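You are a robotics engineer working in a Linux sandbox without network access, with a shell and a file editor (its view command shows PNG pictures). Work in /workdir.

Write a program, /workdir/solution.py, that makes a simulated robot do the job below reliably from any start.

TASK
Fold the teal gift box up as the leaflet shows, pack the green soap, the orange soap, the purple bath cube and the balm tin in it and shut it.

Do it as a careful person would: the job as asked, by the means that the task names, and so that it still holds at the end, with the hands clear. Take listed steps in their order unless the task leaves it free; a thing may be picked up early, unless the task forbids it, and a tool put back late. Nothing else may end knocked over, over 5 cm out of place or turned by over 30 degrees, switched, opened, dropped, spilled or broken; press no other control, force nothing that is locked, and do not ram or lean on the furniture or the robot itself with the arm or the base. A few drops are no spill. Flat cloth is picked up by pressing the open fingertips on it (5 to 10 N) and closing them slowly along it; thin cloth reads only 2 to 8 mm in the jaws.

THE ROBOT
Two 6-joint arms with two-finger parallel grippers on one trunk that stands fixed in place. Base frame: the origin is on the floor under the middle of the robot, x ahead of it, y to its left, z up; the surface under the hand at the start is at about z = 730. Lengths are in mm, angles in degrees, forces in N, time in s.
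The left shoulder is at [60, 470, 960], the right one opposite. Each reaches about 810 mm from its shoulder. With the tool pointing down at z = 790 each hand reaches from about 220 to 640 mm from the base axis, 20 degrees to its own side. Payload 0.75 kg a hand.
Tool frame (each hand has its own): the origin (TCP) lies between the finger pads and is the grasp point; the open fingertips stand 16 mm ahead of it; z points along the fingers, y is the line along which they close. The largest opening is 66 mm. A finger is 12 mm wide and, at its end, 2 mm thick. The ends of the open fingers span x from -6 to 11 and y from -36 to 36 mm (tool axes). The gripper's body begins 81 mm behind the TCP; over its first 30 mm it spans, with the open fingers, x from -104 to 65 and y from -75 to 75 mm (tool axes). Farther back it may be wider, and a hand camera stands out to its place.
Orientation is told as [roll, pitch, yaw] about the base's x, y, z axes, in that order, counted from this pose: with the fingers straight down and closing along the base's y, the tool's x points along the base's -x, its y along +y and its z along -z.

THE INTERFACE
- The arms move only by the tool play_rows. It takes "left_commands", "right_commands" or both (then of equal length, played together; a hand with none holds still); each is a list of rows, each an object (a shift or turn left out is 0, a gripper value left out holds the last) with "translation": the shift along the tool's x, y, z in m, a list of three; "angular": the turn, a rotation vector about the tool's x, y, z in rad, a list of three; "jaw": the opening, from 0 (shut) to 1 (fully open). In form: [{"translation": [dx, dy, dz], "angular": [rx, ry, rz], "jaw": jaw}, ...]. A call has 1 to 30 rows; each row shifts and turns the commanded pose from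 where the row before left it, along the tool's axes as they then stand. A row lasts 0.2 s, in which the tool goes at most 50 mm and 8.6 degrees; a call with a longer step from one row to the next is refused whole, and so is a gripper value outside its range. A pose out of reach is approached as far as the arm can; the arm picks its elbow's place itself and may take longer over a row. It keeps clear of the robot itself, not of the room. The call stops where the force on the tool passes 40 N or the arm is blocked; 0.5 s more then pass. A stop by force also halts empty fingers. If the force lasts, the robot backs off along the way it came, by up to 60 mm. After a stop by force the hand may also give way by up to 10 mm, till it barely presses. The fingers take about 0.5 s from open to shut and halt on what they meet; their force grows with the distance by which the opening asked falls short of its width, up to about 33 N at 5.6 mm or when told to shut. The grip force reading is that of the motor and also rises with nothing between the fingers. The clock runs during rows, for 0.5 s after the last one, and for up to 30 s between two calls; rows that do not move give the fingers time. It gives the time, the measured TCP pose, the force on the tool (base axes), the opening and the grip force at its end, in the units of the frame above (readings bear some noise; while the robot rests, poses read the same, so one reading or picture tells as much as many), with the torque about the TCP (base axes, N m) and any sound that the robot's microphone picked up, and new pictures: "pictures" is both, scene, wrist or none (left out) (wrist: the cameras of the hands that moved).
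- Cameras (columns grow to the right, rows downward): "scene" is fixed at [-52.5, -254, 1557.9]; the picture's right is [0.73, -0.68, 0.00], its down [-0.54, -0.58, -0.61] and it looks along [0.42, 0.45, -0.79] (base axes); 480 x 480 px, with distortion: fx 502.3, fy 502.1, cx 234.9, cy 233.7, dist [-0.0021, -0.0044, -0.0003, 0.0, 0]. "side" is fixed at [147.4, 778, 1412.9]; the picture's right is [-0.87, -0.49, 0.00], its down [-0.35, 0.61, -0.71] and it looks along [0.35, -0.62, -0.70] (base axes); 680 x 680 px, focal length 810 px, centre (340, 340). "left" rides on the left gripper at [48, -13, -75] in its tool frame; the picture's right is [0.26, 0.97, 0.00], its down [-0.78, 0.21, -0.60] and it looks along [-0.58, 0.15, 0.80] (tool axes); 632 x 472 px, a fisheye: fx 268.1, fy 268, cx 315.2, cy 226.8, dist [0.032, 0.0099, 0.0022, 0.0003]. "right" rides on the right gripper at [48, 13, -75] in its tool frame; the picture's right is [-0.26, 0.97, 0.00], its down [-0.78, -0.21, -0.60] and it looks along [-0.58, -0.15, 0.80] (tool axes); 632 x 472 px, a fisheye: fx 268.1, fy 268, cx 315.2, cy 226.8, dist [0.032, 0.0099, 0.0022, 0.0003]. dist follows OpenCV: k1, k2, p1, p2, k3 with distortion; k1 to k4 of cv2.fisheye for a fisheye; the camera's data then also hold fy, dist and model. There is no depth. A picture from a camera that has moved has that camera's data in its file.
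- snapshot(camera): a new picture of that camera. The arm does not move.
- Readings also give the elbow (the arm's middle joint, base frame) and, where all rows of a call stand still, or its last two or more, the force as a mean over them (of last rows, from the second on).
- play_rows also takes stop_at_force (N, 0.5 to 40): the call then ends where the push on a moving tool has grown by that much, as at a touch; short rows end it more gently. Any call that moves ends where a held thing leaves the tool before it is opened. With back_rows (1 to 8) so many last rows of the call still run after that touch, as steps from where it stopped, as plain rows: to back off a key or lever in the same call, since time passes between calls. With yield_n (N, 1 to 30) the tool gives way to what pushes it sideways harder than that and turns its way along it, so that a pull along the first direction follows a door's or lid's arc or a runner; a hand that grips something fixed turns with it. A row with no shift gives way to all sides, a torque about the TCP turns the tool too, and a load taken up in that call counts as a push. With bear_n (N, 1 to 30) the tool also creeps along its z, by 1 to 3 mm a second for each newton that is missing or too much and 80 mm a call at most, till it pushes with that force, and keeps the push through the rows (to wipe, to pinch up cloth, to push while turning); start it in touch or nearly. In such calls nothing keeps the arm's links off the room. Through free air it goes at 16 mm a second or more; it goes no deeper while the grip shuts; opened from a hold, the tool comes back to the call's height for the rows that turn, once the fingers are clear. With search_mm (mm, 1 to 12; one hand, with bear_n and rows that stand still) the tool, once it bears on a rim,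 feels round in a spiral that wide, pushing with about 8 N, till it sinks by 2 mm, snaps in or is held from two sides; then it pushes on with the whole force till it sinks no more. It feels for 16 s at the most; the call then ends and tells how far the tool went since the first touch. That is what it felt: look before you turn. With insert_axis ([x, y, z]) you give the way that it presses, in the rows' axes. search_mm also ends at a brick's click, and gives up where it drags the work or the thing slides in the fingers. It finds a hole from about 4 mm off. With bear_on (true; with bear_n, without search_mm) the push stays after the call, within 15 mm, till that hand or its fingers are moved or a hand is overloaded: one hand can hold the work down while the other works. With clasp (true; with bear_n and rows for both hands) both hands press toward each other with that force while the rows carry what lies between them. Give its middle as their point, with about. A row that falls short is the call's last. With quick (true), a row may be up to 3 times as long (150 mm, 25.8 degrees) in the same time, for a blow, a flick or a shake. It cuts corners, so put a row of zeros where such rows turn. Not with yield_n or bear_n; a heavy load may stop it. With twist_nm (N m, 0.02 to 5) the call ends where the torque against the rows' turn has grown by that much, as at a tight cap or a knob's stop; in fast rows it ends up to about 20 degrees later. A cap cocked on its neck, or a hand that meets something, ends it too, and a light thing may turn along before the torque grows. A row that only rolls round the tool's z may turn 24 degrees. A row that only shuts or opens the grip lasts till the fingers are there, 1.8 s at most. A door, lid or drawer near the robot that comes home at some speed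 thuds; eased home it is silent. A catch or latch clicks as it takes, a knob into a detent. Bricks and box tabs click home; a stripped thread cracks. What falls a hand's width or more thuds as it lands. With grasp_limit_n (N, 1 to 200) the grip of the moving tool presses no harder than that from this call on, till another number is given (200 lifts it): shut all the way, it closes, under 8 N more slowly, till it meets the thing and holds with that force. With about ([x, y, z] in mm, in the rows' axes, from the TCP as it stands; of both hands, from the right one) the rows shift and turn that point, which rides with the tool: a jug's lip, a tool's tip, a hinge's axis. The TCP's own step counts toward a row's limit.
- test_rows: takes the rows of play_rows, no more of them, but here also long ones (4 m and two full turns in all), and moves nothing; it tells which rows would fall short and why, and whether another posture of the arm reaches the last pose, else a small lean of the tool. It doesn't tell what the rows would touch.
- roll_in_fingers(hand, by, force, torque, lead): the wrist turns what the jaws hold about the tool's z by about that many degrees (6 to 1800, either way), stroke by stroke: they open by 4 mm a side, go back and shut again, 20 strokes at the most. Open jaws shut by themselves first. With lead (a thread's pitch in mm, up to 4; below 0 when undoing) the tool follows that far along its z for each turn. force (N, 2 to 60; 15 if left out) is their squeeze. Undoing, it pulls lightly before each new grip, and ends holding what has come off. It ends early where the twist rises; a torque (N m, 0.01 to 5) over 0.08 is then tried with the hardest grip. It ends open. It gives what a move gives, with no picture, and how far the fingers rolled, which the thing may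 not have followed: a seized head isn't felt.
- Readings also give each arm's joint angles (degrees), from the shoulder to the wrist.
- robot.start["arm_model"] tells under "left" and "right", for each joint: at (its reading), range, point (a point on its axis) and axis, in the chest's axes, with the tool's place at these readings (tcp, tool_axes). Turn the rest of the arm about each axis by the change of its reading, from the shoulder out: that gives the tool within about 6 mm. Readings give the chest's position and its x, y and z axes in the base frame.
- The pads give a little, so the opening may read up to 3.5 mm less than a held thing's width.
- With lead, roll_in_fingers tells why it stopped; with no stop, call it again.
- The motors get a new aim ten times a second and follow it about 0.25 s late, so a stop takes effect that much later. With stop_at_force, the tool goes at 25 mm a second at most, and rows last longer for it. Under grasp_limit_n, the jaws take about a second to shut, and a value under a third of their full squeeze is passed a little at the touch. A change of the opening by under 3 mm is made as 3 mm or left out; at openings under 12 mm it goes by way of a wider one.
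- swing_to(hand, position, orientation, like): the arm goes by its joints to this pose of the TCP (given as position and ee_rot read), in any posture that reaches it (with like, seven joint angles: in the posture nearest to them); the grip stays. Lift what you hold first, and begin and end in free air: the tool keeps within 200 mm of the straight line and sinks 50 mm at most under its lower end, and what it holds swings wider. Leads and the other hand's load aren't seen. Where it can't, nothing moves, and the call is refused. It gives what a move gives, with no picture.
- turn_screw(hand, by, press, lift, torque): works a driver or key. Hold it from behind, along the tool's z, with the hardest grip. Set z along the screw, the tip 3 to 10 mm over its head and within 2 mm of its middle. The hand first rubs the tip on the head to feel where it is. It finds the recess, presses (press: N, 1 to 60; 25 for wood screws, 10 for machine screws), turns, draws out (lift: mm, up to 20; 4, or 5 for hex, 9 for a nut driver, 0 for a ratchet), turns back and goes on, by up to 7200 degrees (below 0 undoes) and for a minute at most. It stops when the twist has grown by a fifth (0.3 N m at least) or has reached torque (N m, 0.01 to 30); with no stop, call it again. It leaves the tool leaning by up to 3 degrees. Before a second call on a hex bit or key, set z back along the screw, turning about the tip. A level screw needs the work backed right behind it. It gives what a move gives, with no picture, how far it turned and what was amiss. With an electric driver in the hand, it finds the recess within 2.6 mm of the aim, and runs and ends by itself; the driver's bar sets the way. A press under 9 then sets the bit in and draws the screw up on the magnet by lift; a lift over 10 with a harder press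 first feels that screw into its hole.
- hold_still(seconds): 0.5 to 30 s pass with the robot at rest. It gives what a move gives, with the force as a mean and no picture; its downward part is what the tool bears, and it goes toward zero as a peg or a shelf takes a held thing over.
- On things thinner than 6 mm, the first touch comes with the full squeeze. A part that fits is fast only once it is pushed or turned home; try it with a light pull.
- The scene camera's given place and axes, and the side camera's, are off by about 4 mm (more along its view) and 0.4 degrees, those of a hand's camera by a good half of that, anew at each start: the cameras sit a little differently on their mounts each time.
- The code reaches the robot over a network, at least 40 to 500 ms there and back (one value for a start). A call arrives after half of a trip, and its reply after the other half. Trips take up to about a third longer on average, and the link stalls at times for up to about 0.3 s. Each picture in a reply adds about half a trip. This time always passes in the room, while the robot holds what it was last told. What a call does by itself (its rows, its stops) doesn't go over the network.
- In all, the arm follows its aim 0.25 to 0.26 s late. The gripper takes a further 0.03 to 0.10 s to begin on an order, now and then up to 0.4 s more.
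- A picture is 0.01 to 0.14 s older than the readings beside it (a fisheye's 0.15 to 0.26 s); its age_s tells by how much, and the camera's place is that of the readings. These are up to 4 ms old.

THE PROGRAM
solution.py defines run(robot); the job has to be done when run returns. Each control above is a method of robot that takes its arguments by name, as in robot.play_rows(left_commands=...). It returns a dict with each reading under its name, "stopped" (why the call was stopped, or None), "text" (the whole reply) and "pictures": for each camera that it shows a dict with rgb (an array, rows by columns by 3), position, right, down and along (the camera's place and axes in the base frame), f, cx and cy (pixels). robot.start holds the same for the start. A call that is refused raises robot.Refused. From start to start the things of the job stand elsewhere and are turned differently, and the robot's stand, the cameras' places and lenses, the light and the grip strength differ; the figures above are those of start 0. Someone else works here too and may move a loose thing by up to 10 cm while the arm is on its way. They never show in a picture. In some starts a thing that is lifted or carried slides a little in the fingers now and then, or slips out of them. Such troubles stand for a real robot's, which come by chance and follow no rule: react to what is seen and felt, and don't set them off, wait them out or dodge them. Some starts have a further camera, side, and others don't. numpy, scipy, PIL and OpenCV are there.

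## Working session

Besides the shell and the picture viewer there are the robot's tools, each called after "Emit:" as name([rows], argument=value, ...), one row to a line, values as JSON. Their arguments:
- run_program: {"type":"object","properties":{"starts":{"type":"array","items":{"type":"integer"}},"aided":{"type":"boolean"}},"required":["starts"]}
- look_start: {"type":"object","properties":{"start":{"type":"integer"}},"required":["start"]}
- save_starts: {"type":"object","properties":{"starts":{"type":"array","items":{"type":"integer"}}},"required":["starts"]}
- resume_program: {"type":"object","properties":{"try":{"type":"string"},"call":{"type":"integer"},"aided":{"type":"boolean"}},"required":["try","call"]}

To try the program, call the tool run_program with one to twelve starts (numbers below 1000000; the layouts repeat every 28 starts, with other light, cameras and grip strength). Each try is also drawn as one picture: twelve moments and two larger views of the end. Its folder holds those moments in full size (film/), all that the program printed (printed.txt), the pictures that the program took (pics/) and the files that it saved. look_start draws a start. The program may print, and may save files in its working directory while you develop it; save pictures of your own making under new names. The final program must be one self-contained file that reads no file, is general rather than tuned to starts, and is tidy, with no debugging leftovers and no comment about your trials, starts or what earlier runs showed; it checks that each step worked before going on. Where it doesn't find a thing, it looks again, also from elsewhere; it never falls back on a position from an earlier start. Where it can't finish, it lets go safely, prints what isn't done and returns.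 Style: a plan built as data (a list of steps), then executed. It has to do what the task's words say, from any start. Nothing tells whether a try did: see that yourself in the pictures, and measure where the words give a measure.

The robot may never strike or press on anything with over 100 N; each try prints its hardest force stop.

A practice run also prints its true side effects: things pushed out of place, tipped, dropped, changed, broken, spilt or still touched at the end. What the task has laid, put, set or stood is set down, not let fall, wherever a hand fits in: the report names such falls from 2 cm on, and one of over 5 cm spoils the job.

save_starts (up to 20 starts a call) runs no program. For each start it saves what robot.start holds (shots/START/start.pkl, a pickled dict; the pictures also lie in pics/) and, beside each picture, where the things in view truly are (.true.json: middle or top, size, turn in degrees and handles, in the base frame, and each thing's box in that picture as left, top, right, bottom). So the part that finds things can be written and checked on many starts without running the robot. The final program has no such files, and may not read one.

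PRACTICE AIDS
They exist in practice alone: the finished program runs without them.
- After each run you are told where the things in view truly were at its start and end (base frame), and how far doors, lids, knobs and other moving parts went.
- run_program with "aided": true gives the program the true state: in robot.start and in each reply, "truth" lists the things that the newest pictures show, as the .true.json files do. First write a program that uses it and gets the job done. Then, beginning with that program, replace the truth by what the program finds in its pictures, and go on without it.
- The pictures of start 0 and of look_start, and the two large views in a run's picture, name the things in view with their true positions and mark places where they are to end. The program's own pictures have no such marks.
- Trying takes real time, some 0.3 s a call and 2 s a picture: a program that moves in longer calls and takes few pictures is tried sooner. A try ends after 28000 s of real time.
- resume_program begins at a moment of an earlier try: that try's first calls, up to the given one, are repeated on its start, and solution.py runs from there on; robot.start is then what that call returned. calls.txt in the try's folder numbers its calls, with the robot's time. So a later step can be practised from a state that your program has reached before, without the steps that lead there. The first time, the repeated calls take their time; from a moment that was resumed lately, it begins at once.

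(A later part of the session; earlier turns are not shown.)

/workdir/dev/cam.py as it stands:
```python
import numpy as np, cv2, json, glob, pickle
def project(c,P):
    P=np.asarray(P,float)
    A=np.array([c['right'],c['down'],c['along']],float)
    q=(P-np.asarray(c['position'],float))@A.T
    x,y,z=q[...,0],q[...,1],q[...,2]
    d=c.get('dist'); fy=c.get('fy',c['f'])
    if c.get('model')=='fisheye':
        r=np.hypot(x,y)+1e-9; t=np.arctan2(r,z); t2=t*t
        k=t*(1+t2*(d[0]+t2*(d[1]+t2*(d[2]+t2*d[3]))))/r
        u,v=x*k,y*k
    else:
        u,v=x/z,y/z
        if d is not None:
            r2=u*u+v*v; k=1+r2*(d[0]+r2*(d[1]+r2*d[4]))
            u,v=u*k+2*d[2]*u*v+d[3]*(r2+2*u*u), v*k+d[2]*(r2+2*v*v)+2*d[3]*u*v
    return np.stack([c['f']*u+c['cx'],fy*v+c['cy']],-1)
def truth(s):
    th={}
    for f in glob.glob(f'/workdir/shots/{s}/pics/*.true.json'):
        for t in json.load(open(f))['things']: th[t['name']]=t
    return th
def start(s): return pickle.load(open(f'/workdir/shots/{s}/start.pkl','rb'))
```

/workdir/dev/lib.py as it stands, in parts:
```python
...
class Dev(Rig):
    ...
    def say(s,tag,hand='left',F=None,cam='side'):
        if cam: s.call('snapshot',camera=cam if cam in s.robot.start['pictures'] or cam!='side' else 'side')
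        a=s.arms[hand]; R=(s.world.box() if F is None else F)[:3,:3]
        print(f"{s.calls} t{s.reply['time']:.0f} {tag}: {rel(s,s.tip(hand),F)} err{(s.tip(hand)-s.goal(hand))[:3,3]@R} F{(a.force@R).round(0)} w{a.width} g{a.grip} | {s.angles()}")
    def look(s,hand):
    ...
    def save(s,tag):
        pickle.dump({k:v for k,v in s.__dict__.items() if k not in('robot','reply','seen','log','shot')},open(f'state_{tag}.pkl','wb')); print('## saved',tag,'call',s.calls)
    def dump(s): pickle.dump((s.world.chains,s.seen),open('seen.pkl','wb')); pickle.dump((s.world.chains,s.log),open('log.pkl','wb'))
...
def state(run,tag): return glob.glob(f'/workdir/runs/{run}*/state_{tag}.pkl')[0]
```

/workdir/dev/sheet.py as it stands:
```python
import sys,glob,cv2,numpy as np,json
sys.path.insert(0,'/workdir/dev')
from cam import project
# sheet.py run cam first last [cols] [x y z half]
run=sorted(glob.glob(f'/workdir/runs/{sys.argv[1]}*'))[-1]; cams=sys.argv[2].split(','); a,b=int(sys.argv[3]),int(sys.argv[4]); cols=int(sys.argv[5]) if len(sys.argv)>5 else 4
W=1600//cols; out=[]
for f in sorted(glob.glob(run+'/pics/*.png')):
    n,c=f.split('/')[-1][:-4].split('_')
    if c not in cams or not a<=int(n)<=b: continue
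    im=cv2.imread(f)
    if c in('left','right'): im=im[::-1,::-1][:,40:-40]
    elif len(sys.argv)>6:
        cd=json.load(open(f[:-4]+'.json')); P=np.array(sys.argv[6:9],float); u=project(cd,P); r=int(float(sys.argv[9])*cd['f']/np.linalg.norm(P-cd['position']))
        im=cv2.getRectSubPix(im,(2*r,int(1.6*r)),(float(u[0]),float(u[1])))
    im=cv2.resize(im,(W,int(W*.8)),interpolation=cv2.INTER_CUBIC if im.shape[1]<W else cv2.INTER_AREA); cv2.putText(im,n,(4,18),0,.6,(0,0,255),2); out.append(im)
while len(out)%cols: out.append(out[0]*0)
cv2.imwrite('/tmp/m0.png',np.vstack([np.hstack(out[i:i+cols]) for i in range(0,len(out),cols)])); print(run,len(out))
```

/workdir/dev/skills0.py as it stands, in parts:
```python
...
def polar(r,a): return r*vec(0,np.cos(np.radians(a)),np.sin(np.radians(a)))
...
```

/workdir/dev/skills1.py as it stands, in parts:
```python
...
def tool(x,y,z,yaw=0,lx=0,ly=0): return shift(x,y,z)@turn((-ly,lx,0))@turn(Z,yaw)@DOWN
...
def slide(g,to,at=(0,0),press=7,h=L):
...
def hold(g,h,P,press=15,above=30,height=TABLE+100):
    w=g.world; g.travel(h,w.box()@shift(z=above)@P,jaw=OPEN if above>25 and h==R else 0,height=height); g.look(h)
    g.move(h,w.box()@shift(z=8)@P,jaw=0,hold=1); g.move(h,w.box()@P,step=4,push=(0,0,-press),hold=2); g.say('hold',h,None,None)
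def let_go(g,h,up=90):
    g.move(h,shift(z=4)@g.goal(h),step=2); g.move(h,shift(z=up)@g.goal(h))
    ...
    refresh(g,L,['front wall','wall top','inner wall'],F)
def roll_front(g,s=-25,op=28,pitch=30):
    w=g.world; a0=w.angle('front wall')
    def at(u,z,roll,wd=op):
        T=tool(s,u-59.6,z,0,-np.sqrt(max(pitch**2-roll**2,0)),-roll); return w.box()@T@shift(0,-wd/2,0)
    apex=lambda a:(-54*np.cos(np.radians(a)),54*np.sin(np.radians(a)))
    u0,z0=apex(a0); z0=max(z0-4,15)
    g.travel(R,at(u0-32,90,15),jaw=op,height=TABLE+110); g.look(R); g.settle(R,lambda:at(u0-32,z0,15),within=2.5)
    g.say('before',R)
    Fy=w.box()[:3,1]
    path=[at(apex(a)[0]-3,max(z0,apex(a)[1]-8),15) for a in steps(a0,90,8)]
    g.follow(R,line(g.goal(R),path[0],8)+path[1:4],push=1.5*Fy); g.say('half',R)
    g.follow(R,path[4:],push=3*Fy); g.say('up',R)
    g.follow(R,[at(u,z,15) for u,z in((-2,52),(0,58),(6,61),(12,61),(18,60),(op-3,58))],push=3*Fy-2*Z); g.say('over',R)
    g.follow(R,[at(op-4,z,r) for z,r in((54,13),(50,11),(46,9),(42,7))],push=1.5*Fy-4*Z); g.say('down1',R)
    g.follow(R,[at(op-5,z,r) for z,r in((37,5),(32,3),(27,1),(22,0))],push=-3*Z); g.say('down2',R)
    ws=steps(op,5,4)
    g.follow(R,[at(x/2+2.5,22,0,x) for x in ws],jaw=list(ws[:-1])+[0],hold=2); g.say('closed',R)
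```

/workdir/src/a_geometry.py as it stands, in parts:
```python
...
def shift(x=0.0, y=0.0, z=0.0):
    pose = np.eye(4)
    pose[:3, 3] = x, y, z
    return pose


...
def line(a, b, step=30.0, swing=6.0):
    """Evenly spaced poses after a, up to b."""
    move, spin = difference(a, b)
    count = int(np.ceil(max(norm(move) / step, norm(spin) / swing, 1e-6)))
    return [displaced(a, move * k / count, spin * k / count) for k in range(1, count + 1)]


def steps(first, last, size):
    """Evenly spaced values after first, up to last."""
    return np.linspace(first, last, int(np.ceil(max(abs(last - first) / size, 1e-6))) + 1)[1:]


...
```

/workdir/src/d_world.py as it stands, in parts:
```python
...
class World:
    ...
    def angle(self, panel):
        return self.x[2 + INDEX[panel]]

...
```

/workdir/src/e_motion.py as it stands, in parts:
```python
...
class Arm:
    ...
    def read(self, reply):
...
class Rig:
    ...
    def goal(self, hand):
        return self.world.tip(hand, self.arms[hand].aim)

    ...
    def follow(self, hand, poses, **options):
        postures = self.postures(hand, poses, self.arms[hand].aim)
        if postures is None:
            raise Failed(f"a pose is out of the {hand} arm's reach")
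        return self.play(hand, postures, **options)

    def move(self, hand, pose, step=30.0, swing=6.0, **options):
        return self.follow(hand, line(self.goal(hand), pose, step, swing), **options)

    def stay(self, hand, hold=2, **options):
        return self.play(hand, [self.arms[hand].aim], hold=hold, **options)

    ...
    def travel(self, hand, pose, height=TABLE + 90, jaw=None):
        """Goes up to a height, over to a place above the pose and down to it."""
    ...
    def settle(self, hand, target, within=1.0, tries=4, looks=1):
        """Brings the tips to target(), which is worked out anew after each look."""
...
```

```bash
cd /workdir && python3 - <<'E'
s=open('dev/skills1.py').read()
s=s[:s.index('def roll_front')]+'''def front(g,s,u,z,roll,lx=0,wd=0): return g.world.box()@tool(s,u-59.6,z,0,lx,-roll)@shift(0,wd/2,0)
def lift_front(g,s=-25,to=62,lx=-8):
    w=g.world
    def at(a,psi,rho=33):
        p=polar(53.9,a)+polar(4.9,a+3)+polar(rho,psi); return front(g,s,-p[1],p[2],90-psi,lx)
    g.travel(R,at(0,55,90),jaw=64,height=TABLE+100); g.look(R); g.move(R,at(0,55,55)); g.settle(R,lambda:at(0,55),within=2.5,looks=0)
    g.stay(R,jaw=0,hold=0); g.say('pinched',R)
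    g.follow(R,[at(a,55+a*.12) for a in steps(0,to,7)],push=(0,0,3),hold=1); g.say('lifted',R)
    g.follow(R,[at(a,55+a*.12) for a in steps(to,30,8)]); g.stay(R,jaw=30,hold=0); g.move(R,at(30,58.6,80),jaw=OPEN); g.look(R); g.say('let go',R)
def roll_front(g,s=-25,roll=36,lx=-8):
    w=g.world; a0=w.angle('front wall'); Fy=w.box()[:3,1]
    at=lambda u,z,wd=0,r=roll,l=lx:front(g,s,u,z,r,l,wd)
    apex=lambda a:(-54*np.cos(np.radians(a)),54*np.sin(np.radians(a)))
    u0,z0=apex(a0); z0=max(z0-8,12)
    g.move(R,at(u0-50,95),jaw=0); g.settle(R,lambda:at(u0-42,z0),within=2.5,looks=0); g.say('before',R)
    path=[at(apex(a)[0]-3,max(z0,apex(a)[1]-10)) for a in steps(a0,88,8)]
    g.follow(R,line(g.goal(R),path[0],8)+path[1:4],push=1.5*Fy); g.say('half',R)
    g.follow(R,path[4:],push=3*Fy); g.say('up',R)
    ws=[0,0,8,16,24,32]
    g.follow(R,[at(u,43,x) for u,x in zip((-10,-17,-17,-17,-17,-17),ws)],jaw=ws,push=2*Fy); g.say('opened',R)
    g.follow(R,[at(u,43,32) for u in(-13,-9,-5,-1)],push=4*Fy); g.say('over',R)
    g.follow(R,[at(-1,z,32) for z in(39,35,31)],push=3*Fy-2*Z); g.say('down1',R)
    g.follow(R,[at(-1,z,x) for z,x in((28,28),(24,24),(21,24))],jaw=[28,24,24],push=1*Fy-3*Z); g.say('down2',R)
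    g.save('h')
def finish_front(g,s=-25,roll=36,lx=-8,pull=55):
    w=g.world; B=w.box(); let_go(g,L,100); g.say('left gone',R)
    at=lambda u,z,wd=0,r=roll,l=lx:front(g,s,u,z,r,l,wd)
    g.follow(R,[at(-1-pull*k,21,24) for k in steps(0,1,.15)],push=-2*Z); g.say('pulled',R)
    w.x[:2]-=pull*B[:2,1]
    g.follow(R,[at(-1,21,24-6*k,roll*(1-k),lx-25*k) for k in steps(0,1,.14)],jaw=list(24-6*steps(0,1,.14)),push=-2*Z); g.say('upright',R)
    g.follow(R,[at(-1,21,x,0,lx-25) for x in(12,7,7)],jaw=[12,0,0],hold=1); g.say('closed',R)
'''
open('dev/skills1.py','w').write(s)
E
cat > solution.py <<'E'
import sys; sys.path.insert(0,'/workdir/dev')
from skills1 import *
def run(robot):
    g=Dev(robot,state('020','e')); w=g.world
    try:
        slide(g,(330,228))
        hold(g,L,tool(0,20,.75,90,0,26),press=22,above=75)
        lift_front(g); g.save('g')
        roll_front(g); finish_front(g); g.save('i')
    finally: g.dump()
E
sed -i 's/g.travel(h,w.box()@shift(z=above)@P,jaw=OPEN if above>25 and h==R else 0,height=height); g.look(h)/g.travel(h,w.box()@shift(z=above)@P,jaw=OPEN,height=height); g.look(h); g.stay(h,jaw=0,hold=0)/' dev/skills1.py
python3 dev/mock.py 19 runs/020_start19/state_e.pkl 2>&1| cut -c1-110 | tail -22
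```

```text
315 t28 lifted: [ -24.8 -100.1   86.3] [28.2 -7.8 -2. ] err[0.2 2.1 5. ] F[0. 0. 0.] w0.0 g0.0 | (rs=83) (ls=7
320 t31 let go: [ -24.2 -153.   109.9] [32.3 -7.7 -2.2] err[ 0.8 -0.9 12. ] F[0. 0. 0.] w66.0 g0.0 | (rs=83) (
## saved g call 320
Traceback (most recent call last):
  File "/workdir/dev/mock.py", line 39, in <module>
    runpy.run_path('/workdir/solution.py')['run'](m)
    ~~~~~~~~~~~~~~~~~~~~~~~~~~~~~~~~~~~~~~~~~~~~~^^^
  File "/workdir/solution.py", line 9, in run
    roll_front(g); finish_front(g); g.save('i')
    ~~~~~~~~~~^^^
  File "/workdir/dev/skills1.py", line 69, in roll_front
    g.move(R,at(u0-50,95),jaw=0); g.settle(R,lambda:at(u0-42,z0),within=2.5,looks=0); g.say('before',R)
                                  ~~~~~~~~^^^^^^^^^^^^^^^^^^^^^^^^^^^^^^^^^^^^^^^^^^
  File "/workdir/src/e_motion.py", line 176, in settle
    self.move(hand, target(), step=10, hold=2)
    ~~~~~~~~~^^^^^^^^^^^^^^^^^^^^^^^^^^^^^^^^^
  File "/workdir/src/e_motion.py", line 128, in move
    return self.follow(hand, line(self.goal(hand), pose, step, swing), **options)
           ~~~~~~~~~~~^^^^^^^^^^^^^^^^^^^^^^^^^^^^^^^^^^^^^^^^^^^^^^^^^^^^^^^^^^^
  File "/workdir/src/e_motion.py", line 124, in follow
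    raise Failed(f"a pose is out of the {hand} arm's reach")
lib.Failed: a pose is out of the right arm's reach
```

```bash
cd /workdir && sed -i 's/lx=-8/lx=2/g; s/lx-25\*k/lx-35*k/; s/lx-25)/lx-35)/' dev/skills1.py && python3 dev/mock.py 19 runs/020_start19/state_e.pkl 2>&1| cut -c1-110 | tail -16
```

```text
## saved h call 335
338 t47 left gone: [-26.3 -54.6  18.6] [35.2  2.3  0.8] err[-1.4 -3.7 -9.4] F[0. 0. 0.] w24.0 g0.0 | (rs=83) (
340 t49 pulled: [ -22.6 -105.9   38. ] [36.7  1.5  0.7] err[2.3 0.  9.9] F[0. 0. 0.] w24.0 g0.0 | (rs=83) (ls=
Traceback (most recent call last):
  File "/workdir/dev/mock.py", line 39, in <module>
    runpy.run_path('/workdir/solution.py')['run'](m)
    ~~~~~~~~~~~~~~~~~~~~~~~~~~~~~~~~~~~~~~~~~~~~~^^^
  File "/workdir/solution.py", line 9, in run
    roll_front(g); finish_front(g); g.save('i')
                   ~~~~~~~~~~~~^^^
  File "/workdir/dev/skills1.py", line 84, in finish_front
    g.follow(R,[at(-1,21,24-6*k,roll*(1-k),lx-35*k) for k in steps(0,1,.14)],jaw=list(24-6*steps(0,1,.14)),pus
    ~~~~~~~~^^^^^^^^^^^^^^^^^^^^^^^^^^^^^^^^^^^^^^^^^^^^^^^^^^^^^^^^^^^^^^^^^^^^^^^^^^^^^^^^^^^^^^^^^^^^^^^^^^
  File "/workdir/src/e_motion.py", line 124, in follow
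    raise Failed(f"a pose is out of the {hand} arm's reach")
lib.Failed: a pose is out of the right arm's reach
```

```bash
cd /workdir && sed -i 's/pull=55/pull=75/; s/lx-35\*k/lx-30*k/; s/lx-35)/lx-30)/' dev/skills1.py && python3 dev/mock.py 19 runs/020_start19/state_e.pkl 2>&1| cut -c1-110 | tail -4
```

```text
340 t49 pulled: [ -22.6 -125.9   37.8] [36.7  1.4  0.6] err[ 2.3 -0.   9.8] F[0. 0. 0.] w24.0 g0.0 | (rs=83) (
342 t51 upright: [-26.8 -55.1  15.6] [ -1.  -27.6   0.1] err[-1.8 -3.5 -5.4] F[0. 0. 0.] w18.0 g0.0 | (rs=83) 
344 t53 closed: [-22.4 -54.2  34.6] [  1.3 -28.3  -0.8] err[ 2.6  2.9 13.6] F[0. 0. 0.] w0.0 g0.0 | (rs=83) (l
## saved i call 344
```

Emit:
resume_program(try="020_start19", call=294, aided=true)

```text
start 19: the program crashed; ended at 502 s after 53 calls; force stops 0; side effects: none; picture: runs/021_start19/film.png
truly, at the start (base frame, mm): teal gift box middle [380.0, 225.0, 731.0], turned -8.0 degrees; green soap middle [463.0, -88.0, 747.0], turned -146.0 degrees; teal gift box inside top [380.0, 226.0, 732.0], turned -8.0 degrees; orange soap middle [346.0, -58.0, 747.0], turned -153.0 degrees; purple bath cube middle [388.0, -131.0, 747.0], turned -144.0 degrees; balm tin middle [421.0, -15.0, 747.0], turned -150.0 degrees; teal gift box front wall middle [368.0, 139.0, 731.0], turned to -0.0 degrees (shut 90.0, open 0.0); teal gift box wall top middle [364.0, 110.0, 731.0], turned to -0.0 degrees (shut 90.0, open 0.0); teal gift box inner wall middle [360.0, 81.0, 731.0], turned to 0.0 degrees (shut 90.0, open 0.0); teal gift box right front ear middle [485.0, 123.0, 731.0], turned to -0.0 degrees (shut 90.0, open 0.0); teal gift box right side middle [497.0, 209.0, 731.0], turned to -0.0 degrees (shut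 90.0, open 0.0); teal gift box left front ear middle [251.0, 155.0, 731.0], turned to -0.0 degrees (shut 90.0, open 0.0); teal gift box left side middle [263.0, 241.0, 731.0], turned to -0.0 degrees (shut 90.0, open 0.0); teal gift box back wall middle [392.0, 311.0, 731.0], turned to -0.0 degrees (shut 90.0, open 0.0); bamboo soap board middle [404.0, -73.0, 734.0], turned -150.0 degrees; teal gift box right back ear middle [508.0, 294.0, 731.0], turned to 0.0 degrees (shut 90.0, open 0.0)
truly, at the end (base frame, mm): teal gift box middle [336.0, 231.0, 731.0], turned -4.0 degrees; green soap middle [463.0, -88.0, 747.0], turned -146.0 degrees; teal gift box inside top [336.0, 232.0, 732.0], turned -4.0 degrees; orange soap middle [346.0, -58.0, 747.0], turned -153.0 degrees; purple bath cube middle [388.0, -131.0, 747.0], turned -144.0 degrees; balm tin middle [421.0, -15.0, 747.0], turned -150.0 degrees; teal gift box wall top middle [330.0, 152.0, 784.0], turned to 0.7 degrees (shut 90.0, open 0.0); teal gift box front wall middle [331.0, 162.0, 756.0], turned to 69.4 degrees (shut 90.0, open 0.0); teal gift box inner wall middle [330.0, 150.0, 813.0], turned to 18.0 degrees (shut 90.0, open 0.0); teal gift box left front ear middle [251.0, 177.0, 769.0], turned to 85.1 degrees (shut 90.0, open 0.0); teal gift box right back ear middle [418.0, 293.0, 766.0], turned to 69.0 degrees (shut 90.0, open 0.0); teal gift box left back ear middle [258.0, 304.0, 768.0], turned to 69.7 degrees (shut 90.0, open 0.0); teal gift box right front ear middle [407.0, 167.0, 767.0], turned to 86.9 degrees (shut 90.0, open 0.0); teal gift box back wall middle [342.0, 318.0, 731.0], turned to -0.0 degrees (shut 90.0, open 0.0); teal gift box right side middle [437.0, 224.0, 756.0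], turned to 65.8 degrees (shut 90.0, open 0.0); teal gift box left side middle [230.0, 239.0, 754.0], turned to 57.3 degrees (shut 90.0, open 0.0)
truly, parts that move: teal gift box front wall turns from 90 (shut) to 0 (open) degrees: -0 at the start, -3 to 124 on the way, 69.4 at the end; teal gift box wall top turns from 90 (shut) to 0 (open) degrees: -0 at the start, -1 to 9.4 on the way, 0.7 at the end; teal gift box inner wall turns from 90 (shut) to 0 (open) degrees: 0 at the start, 0 to 52.5 on the way, 18 at the end; teal gift box right front ear turns from 90 (shut) to 0 (open) degrees: -0 at the start, -1.7 to 152.2 on the way, 86.9 at the end; teal gift box right side turns from 90 (shut) to 0 (open) degrees: -0 at the start, -0 to 83.9 on the way, 65.8 at the end; teal gift box left front ear turns from 90 (shut) to 0 (open) degrees: -0 at the start, -2.2 to 149.1 on the way, 85.1 at the end; teal gift box left side turns from 90 (shut) to 0 (open) degrees: -0 at the start, -0 to 86.9 on the way, 57.3 at the end; teal gift box back wall turns from 90 (shut) to 0 (open) degrees: -0 at the start, -1 to 1 on the way, -0 at the end
6.2  1.5  0.9] err[ 0.4 -0.  -0.1] F[ -5. -10.   5.] w0.0 g20.5 | rs=73 ls=68 rfe=69 lfe=68 rbe=69 lbe=70 fw=25 wt=3 iw=24 box 335 226 731 y-4 t0
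332 t488 half: [-25.3 -94.3  33.8] [35.5  2.   0.6] err[-0.3 -1.7 -1.2] F[ -7. -17.   4.] w0.0 g20.7 | rs=70 ls=66 rfe=74 lfe=71 rbe=69 lbe=70 fw=53 wt=4 iw=25 box 335 226 731 y-4 t0
334 t490 up: [-25.1 -65.3  44.7] [36.1  1.6  0.6] err[-0.1 -0.8  0.7] F[ -6. -18.   5.] w0.0 g20.7 | rs=70 ls=64 rfe=88 lfe=89 rbe=69 lbe=70 fw=87 wt=3 iw=24 box 335 226 731 y-4 t0
336 t492 opened: [-25.6 -67.2  45.3] [35.1  2.   0.7] err[-0.8 -3.5 -7.1] F[ -7. -21.   1.] w31.4 g0.1 | rs=71 ls=65 rfe=118 lfe=112 rbe=69 lbe=70 fw=100 wt=2 iw=22 box 335 226 731 y-4 t0
338 t494 over: [-26.3 -46.3  52.9] [36.4  1.7  0.6] err[-1.5  1.4  0.5] F[ -7. -22.   4.] w31.8 g0.1 | rs=66 ls=65 rfe=136 lfe=135 rbe=69 lbe=70 fw=112 wt=3 iw=23 box 336 226 731 y-4 t0
340 t495 down1: [-26.6 -42.   48.6] [37.3  1.4  0.9] err[-1.7  5.6  8.2] F[ -7. -16.   9.] w32.6 g1.8 | rs=67 ls=65 rfe=145 lfe=143 rbe=69 lbe=70 fw=116 wt=6 iw=27 box 336 226 731 y-4 t0
342 t497 down2: [-26.9 -50.9  27.4] [35.7  1.8  1.2] err[-2.  -0.  -0.7] F[-4. -9.  6.] w24.1 g0.7 | rs=60 ls=58 rfe=152 lfe=149 rbe=69 lbe=70 fw=124 wt=3 iw=24 box 336 226 731 y-4 t0
## saved h call 342
345 t500 left gone: [-26.8 -51.9  24.5] [35.5  1.9  1.1] err[-1.9 -1.  -3.6] F[-3. -8.  7.] w24.1 g0.0 | rs=58 ls=56 rfe=149 lfe=146 rbe=69 lbe=70 fw=124 iw=18 box 335 228 731 y-4 t0
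347 t502 pulled: [ -26.5 -129.    17.1] [35.1  2.   1.1] err[ -1.6  -3.1 -10.9] F[ 7. 13. -7.] w23.7 g0.0 | rs=66 ls=57 rfe=87 lfe=85 rbe=69 lbe=70 fw=69 wt=1 iw=18 box 336 231 731 y-4 t0
Traceback (most recent call last):
  File "solution.py", line 9, in run
    roll_front(g); finish_front(g); g.save('i')
                   ~~~~~~~~~~~~^^^
  File "/workdir/dev/skills1.py", line 84, in finish_front
    g.follow(R,[at(-1,21,24-6*k,roll*(1-k),lx-30*k) for k in steps(0,1,.14)],jaw=list(24-6*steps(0,1,.14)),push=-2*Z); g.say('upright',R)
    ~~~~~~~~^^^^^^^^^^^^^^^^^^^^^^^^^^^^^^^^^^^^^^^^^^^^^^^^^^^^^^^^^^^^^^^^^^^^^^^^^^^^^^^^^^^^^^^^^^^^^^^^^^^^^^^^^
  File "/workdir/src/e_motion.py", line 124, in follow
    raise Failed(f"a pose is out of the {hand} arm's reach")
lib.Failed: a pose is out of the right arm's reach
```

```bash
cd /workdir && head -8 runs/021_start19/printed.txt | cut -c1-215; python3 dev/sheet.py 021 side 0 900 4 335 170 770 130
```

```text
resumed 294
slide (330, 228) [349.5 227.   -2.5] rs=83 ls=74 rfe=69 lfe=68 rbe=69 lbe=70 wt=3 iw=23 box 349 231 731 y-3 t0
slide (330, 228) [334.1 224.9  -3.4] rs=83 ls=74 rfe=69 lfe=68 rbe=69 lbe=70 wt=3 iw=23 box 334 229 731 y-3 t0
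313 t466 hold: [ 1.1 19.4  3.4] [-0.4 26.1 89.1] err[ 1.1 -0.6  2.6] F[-8.  8. 35.] w0.0 g20.3 | rs=83 ls=74 rfe=69 lfe=68 rbe=69 lbe=70 wt=3 (iw=23) box 334 229 731 y-3 t0
320 t474 pinched: [ -23.8 -134.9   27.7] [35.5  1.5  0.5] err[1.2 2.4 0.4] F[-0.  1.  3.] w1.1 g25.8 | rs=83 ls=74 rfe=69 lfe=68 rbe=69 lbe=70 fw=4 wt=8 iw=41 box 335 228 731 y-4 t0
322 t477 lifted: [ -24.  -105.7   75.1] [27.   1.9  0.3] err[ 1.  -3.5 -6.4] F[ -7. -17.  -5.] w0.7 g26.2 | rs=73 ls=68 rfe=77 lfe=74 rbe=69 lbe=70 fw=57 wt=-1 iw=8 box 335 226 731 y-4 t0
327 t481 let go: [ -27.5 -152.9   91.1] [30.6  2.4  1.4] err[-2.5 -2.3 -6.7] F[ 4. 11. -5.] w65.9 g0.0 | rs=73 ls=68 rfe=69 lfe=68 rbe=69 lbe=70 fw=25 wt=3 iw=24 box 335 226 731 y-4 t0
## saved g call 327
/workdir/runs/021_start19 12
```

View /tmp/m0.png

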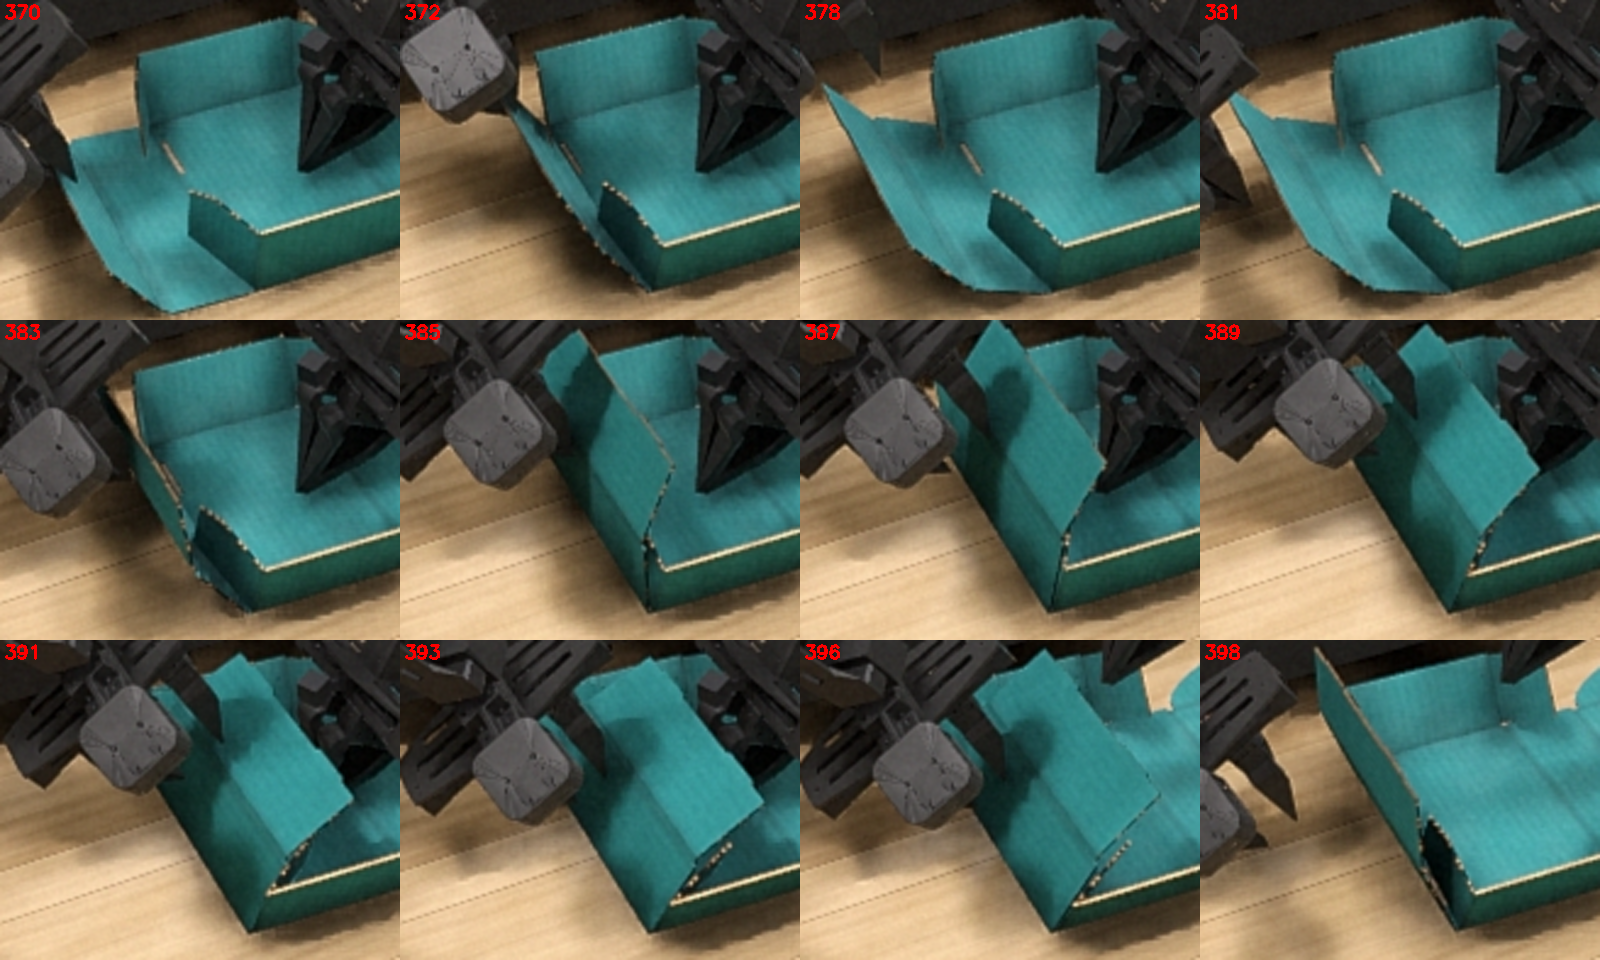

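```bash
cd /workdir && ls && wc -l src/* dev/* && cat src/a_geometry.py src/b_blank.py
```

```text
dev
geo.py
pics
runs
shots
solution.py
src
start0
summ.py
    138 src/a_geometry.py
     93 src/b_blank.py
     94 src/c_picture.py
    133 src/d_world.py
    183 src/e_motion.py
      0 dev/__pycache__
     37 dev/base.py
     33 dev/calib.py
     23 dev/cam.py
     32 dev/kin.py
     57 dev/lib.py
     39 dev/mock.py
    148 dev/model.py
    133 dev/rig.py
     17 dev/sheet.py
     84 dev/skills0.py
     85 dev/skills1.py
     11 dev/t1.py
     26 dev/t2.py
      9 dev/t3.py
     19 dev/tops.py
   1394 totalwc: dev/__pycache__: Is a directory
```

```bash
cd /workdir && cat src/e_motion.py dev/lib.py
```

```text
OPEN = 66.0
FRICTION = vec(0.22, 0.95, 0.42, 0.22, 0.32, 0.3)  # degrees by which each joint trails its command
STIFFNESS = vec(2.4, 4.6, 4.0, 0.7, 1.1, 0.3)  # N m per degree


class Failed(Exception):
    """A step could not be done."""


class Arm:
    """One arm's readings and the command that it was last given."""

    def __init__(self, name, start):
        self.name = name
        self.chain = Chain(start["arm_model"][name], vec(*start["chest position"]))
        self.read(start)
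        self.forget()
        self.band, self.bias, self.jaw = FRICTION.copy(), vec(0, -0.2, 0, 0, 0, 0), self.width
        self.mount = self.given_mount = inverse(self.reading) @ Picture(start["pictures"][name]).pose
        self.mount_matches = 30

    def read(self, reply):
        def value(key):
            return np.array(reply[f"{self.name}_{key}"], float)

        tool = shift(*value("position"))
        tool[:3, :3] = Rotation.from_euler("xyz", value("ee_rot"), degrees=True).as_matrix()
        self.reading = tool @ DOWN @ TIP
        self.q = self.chain.solve(self.reading, value("joint angles")[JOINTS])[0]
        self.width, self.grip, self.force = float(value("width")), float(value("grip_force")), value("contact_force")

    def forget(self):
        """After a stop the robot goes on from where the arm is."""
        self.command, self.aim, self.way, self.push = self.reading, self.q.copy(), np.zeros(6), np.zeros(3)

    def row(self, q, jaw, push, finger):
        """The row that brings the joints to q, leading each by its friction and by its share of the push."""
        self.way = np.clip(self.way + (q - self.aim) / 0.08, -1, 1)
        self.aim = q
        self.push = self.push + (push - self.push) * min(1.0, 9.0 / (norm(push - self.push) + 1e-9))
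        tip, points, axes = self.chain.forward(q)
        torque = np.cross(axes, apply(tip, Y * finger) - points) @ self.push / 1000
        wanted = self.chain.forward(q + self.way * self.band + self.bias + torque / STIFFNESS)[0] @ inverse(TIP)
        last = self.command @ inverse(TIP)
        move, spin = difference(last, wanted)
        share = min(1.0, 49.0 / (norm(move) + 1e-9), 8.5 / (norm(spin) + 1e-9))
        self.command = displaced(last, share * move, share * spin) @ TIP
        row = {"translation": list(share * move @ last[:3, :3] / 1000),
               "angular": list(np.radians(share * spin @ last[:3, :3]))}
        if jaw is not None and jaw != self.jaw:
            row["jaw"], self.jaw = float(np.clip(jaw / OPEN, 0, 1)), jaw
        return row

    def learn(self):
        error = np.where(np.abs(self.way) > 0.9, self.aim - self.q, 0)
        self.bias += 0.2 * error
        self.band = np.clip(self.band + 0.1 * error * self.way, 0.5 * FRICTION, 1.6 * FRICTION)


class Rig:
    """The robot with what is known about the room."""

    def __init__(self, robot):
        self.robot = robot
        self.arms = {hand: Arm(hand, robot.start) for hand in HANDS}
        self.world = World({hand: arm.chain for hand, arm in self.arms.items()})
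        self.reply = robot.start
        for hand in HANDS:
            self.check_mount(hand, Picture(robot.start["pictures"][hand]))

    def check_mount(self, hand, picture):
        arm = self.arms[hand]
        if arm.width > OPEN - 1 and arm.mount_matches < 44:
            mount, matches = fit_mount(picture, arm.given_mount, arm.width)
            if matches > arm.mount_matches:
                arm.mount, arm.mount_matches = mount, matches

    def tip(self, hand):
        return self.world.tip(hand, self.arms[hand].q)

    def goal(self, hand):
        return self.world.tip(hand, self.arms[hand].aim)

    def call(self, tool, **arguments):
        reply = getattr(self.robot, tool)(**arguments)
        if tool != "snapshot":
            self.reply = reply
            for hand, arm in self.arms.items():
                before = arm.q
                arm.read(reply)
                self.world.arm_moved(hand, norm(arm.q - before))
        return reply

    def play(self, hand, postures, jaw=None, hold=0, push=(0, 0, 0), finger=0.0, **options):
        """Runs through joint postures; tells whether the run ended without a stop.

        The push is a force that the tips are to exert, at the place finger along their closing line.
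        """
        arm = self.arms[hand]
        jaws = list(jaw) if np.ndim(jaw) else [jaw] * len(postures)
        rows = list(zip(postures, jaws))
        rows += rows[-1:] * hold
        for first in range(0, len(rows), 30):
            commands = [arm.row(q, opening, vec(*push), finger) for q, opening in rows[first:first + 30]]
            reply = self.call("play_rows", **{hand + "_commands": commands}, **options)
            if reply["stopped"] or any("out of reach" in key for key in reply):
                arm.forget()
                return False
        return True

    def postures(self, hand, poses, q=None):
        """Joint postures along poses, or None where one is out of reach."""
        found = []
        for pose in poses:
            q, miss = self.world.joints(hand, pose, q)
            if miss > 0.5 or self.arms[hand].chain.margin(q) < 1.2:
                return None
            found.append(q)
        return found

    def follow(self, hand, poses, **options):
        postures = self.postures(hand, poses, self.arms[hand].aim)
        if postures is None:
            raise Failed(f"a pose is out of the {hand} arm's reach")
        return self.play(hand, postures, **options)

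    def move(self, hand, pose, step=30.0, swing=6.0, **options):
        return self.follow(hand, line(self.goal(hand), pose, step, swing), **options)

    def stay(self, hand, hold=2, **options):
        return self.play(hand, [self.arms[hand].aim], hold=hold, **options)

    def sweep(self, hand, start, end):
        """Joint postures straight from one to another, spaced to fit the rows' limits."""
        chain = self.arms[hand].chain
        count = int(np.abs(end - start).max() / 8) + 1
        while True:
            postures = [start + (end - start) * k / count for k in range(count + 1)]
            poses = [chain.forward(q)[0] for q in postures]
            if all(norm(move) < 42 and norm(spin) < 8 for move, spin in map(difference, poses, poses[1:])):
                return postures[1:]
            count += 1 + count // 10

    def travel(self, hand, pose, height=TABLE + 90, jaw=None):
        """Goes up to a height, over to a place above the pose and down to it."""
        here = self.goal(hand)
        rise = self.postures(hand, line(here, shift(z=max(0, height - here[2, 3])) @ here), self.arms[hand].aim)
        fall = self.postures(hand, [pose] + line(pose, shift(z=max(0, height - pose[2, 3])) @ pose))
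        if rise is None or fall is None:
            raise Failed(f"a pose is out of the {hand} arm's reach")
        postures = rise + self.sweep(hand, rise[-1], fall[-1]) + fall[::-1]
        done = self.play(hand, postures, jaw=[None] * len(rise) + [jaw] * (len(postures) - len(rise)), hold=1)
        self.arms[hand].learn()
        return done

    def picture(self, hand):
        """A picture from the hand once it has come to rest; the picture's place renews the readings."""
        arm = self.arms[hand]
        time.sleep(0.3)
        self.shot = self.call("snapshot", camera=hand)["pictures"][hand]
        picture = Picture(self.shot)
        arm.reading = picture.pose @ inverse(arm.given_mount)
        arm.q = arm.chain.solve(arm.reading, arm.q)[0]
        self.check_mount(hand, picture)
        return picture

    def look(self, hand):
        arm = self.arms[hand]
        picture = self.picture(hand)
        return self.world.observe(hand, arm.q, arm.mount, picture)

    def settle(self, hand, target, within=1.0, tries=4, looks=1):
        """Brings the tips to target(), which is worked out anew after each look."""
        arm = self.arms[hand]
        for attempt in range(tries):
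            self.move(hand, target(), step=10, hold=2)
            if attempt < looks:
                self.look(hand)
            move, spin = difference(self.tip(hand), target())
            if norm(move) < within and norm(spin) < 0.6 * within:
                return True
            arm.bias += 0.6 * (arm.aim - arm.q)
        return False
"""dev loader: the src modules in one namespace, plus logging, truth and resume"""
import glob, pickle, os, sys, time
for _f in sorted(glob.glob('/workdir/src/[a-y]_*.py')): exec(compile(open(_f).read(),_f,'exec'),globals())
np.set_printoptions(precision=1,suppress=True,linewidth=200)
SHORT={n:''.join(w[0] for w in n.split()) for n in NAMES}; SHORT.update({'lid':'lid','lid flap':'flap'})
def rel(g,T,F=None):
    M=inverse(g.world.box() if F is None else F)@T
    return f"{M[:3,3]} {Rotation.from_matrix(M[:3,:3]@DOWN[:3,:3].T).as_euler('xyz',degrees=True)}"
class Dev(Rig):
    inject=True; loud=False; offset=None
    def truth_pose(s): c,yaw,_=s.true['box']; return vec(c[0],c[1],yaw)
    def __init__(s,robot,state=None):
        if state:
            s.__dict__.update(pickle.load(open(state,'rb'))); s.robot=robot; s.reply=robot.start; s.seen=[]; s.log=[]; print('resumed',s.calls); return
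        s.calls=0; s.true={}; s.seen=[]; s.log=[]; s.fresh={}
        Rig.__init__(s,robot); s.take(robot.start)
    def take(s,l):
        s.fresh={}
        for t in l.get('truth') or []:
            if t['name']=='teal gift box': s.fresh['box']=(t['centre'],t['yaw'],t['tilt'])
            elif 'now' in t: s.fresh[t['name'][14:]]=t['now']
            elif 'centre' in t: s.fresh[t['name']]=(t['centre'],t['yaw'],t['tilt'])
        s.true.update(s.fresh)
    def angles(s): return ' '.join(f'{SHORT[n]}={s.true[n]:.0f}' if n in s.fresh else f'({SHORT[n]}={s.true[n]:.0f})' for n in NAMES if abs(s.true.get(n,0))>.6)+(" box %d %d %d y%d t%d"%(*s.true['box'][0],*s.true['box'][1:]))
    def call(s,tool,**k):
        l=Rig.call(s,tool,**k); s.calls+=1
        if l.get('pictures'): s.take(l)
        if tool!='snapshot':
            for h,a in s.arms.items():
                if h+'_commands' in k or tool=='hold_still': s.log.append(dict(call=s.calls,hand=h,q=a.q.copy(),aim=a.aim.copy(),cmd=a.chain.solve(a.command,a.q)[0],way=a.way.copy(),F=a.force,M=vec(*l.get(h+'_torque',(0,0,0))),mean=l.get(h+'_mean force'),tag=getattr(s,'tag','')))
        odd={k:v for k,v in l.items() if 'reach' in k or 'short' in k or 'sound' in k or 'heard' in k}
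        if l.get('stopped') or odd: print('!!',s.calls,l['stopped'],odd)
        return l
    def say(s,tag,hand='left',F=None,cam='side'):
        if cam: s.call('snapshot',camera=cam if cam in s.robot.start['pictures'] or cam!='side' else 'side')
        a=s.arms[hand]; R=(s.world.box() if F is None else F)[:3,:3]
        print(f"{s.calls} t{s.reply['time']:.0f} {tag}: {rel(s,s.tip(hand),F)} err{(s.tip(hand)-s.goal(hand))[:3,3]@R} F{(a.force@R).round(0)} w{a.width} g{a.grip} | {s.angles()}")
    def look(s,hand):
        arm=s.arms[hand]; pic=s.picture(hand); data=s.shot
        s.seen.append(dict(call=s.calls,hand=hand,q=arm.q.copy(),mount=arm.mount,data=data,x=s.world.x.copy(),cov=s.world.cov.copy(),true=dict(s.true),fresh=dict(s.fresh),width=arm.width))
        if s.inject:
            for n in NAMES:
                if n in s.fresh: s.world.expect(n,s.fresh[n],.2)
            if 'box' in s.fresh and s.offset is not None:
                d=s.truth_pose()+s.offset-s.world.x[:3]; d[2]=wrap(d[2])
                if norm(d[:2])>5 or abs(d[2])>2: s.world.x[:3]+=d; s.world.loosen(3,1.5)
        n=s.world.observe(hand,arm.q,arm.mount,pic); s.seen[-1]['post']=s.world.x.copy()
        if n>60 and 'box' in s.fresh:
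            d=s.world.x[:3]-s.truth_pose(); d[2]=wrap(d[2]); s.offset=d if s.offset is None else .5*(d+s.offset)
        if s.loud or n<25: print('  look',s.calls,hand,n,s.world.x[:3],s.true.get('box'))
        return n
    def save(s,tag):
        pickle.dump({k:v for k,v in s.__dict__.items() if k not in('robot','reply','seen','log','shot')},open(f'state_{tag}.pkl','wb')); print('## saved',tag,'call',s.calls)
    def dump(s): pickle.dump((s.world.chains,s.seen),open('seen.pkl','wb')); pickle.dump((s.world.chains,s.log),open('log.pkl','wb'))
    def place_from_truth(s):
        c,yaw,_=s.true['box']; s.world.x[:3]=c[0],c[1],yaw
def state(run,tag): return glob.glob(f'/workdir/runs/{run}*/state_{tag}.pkl')[0]
```

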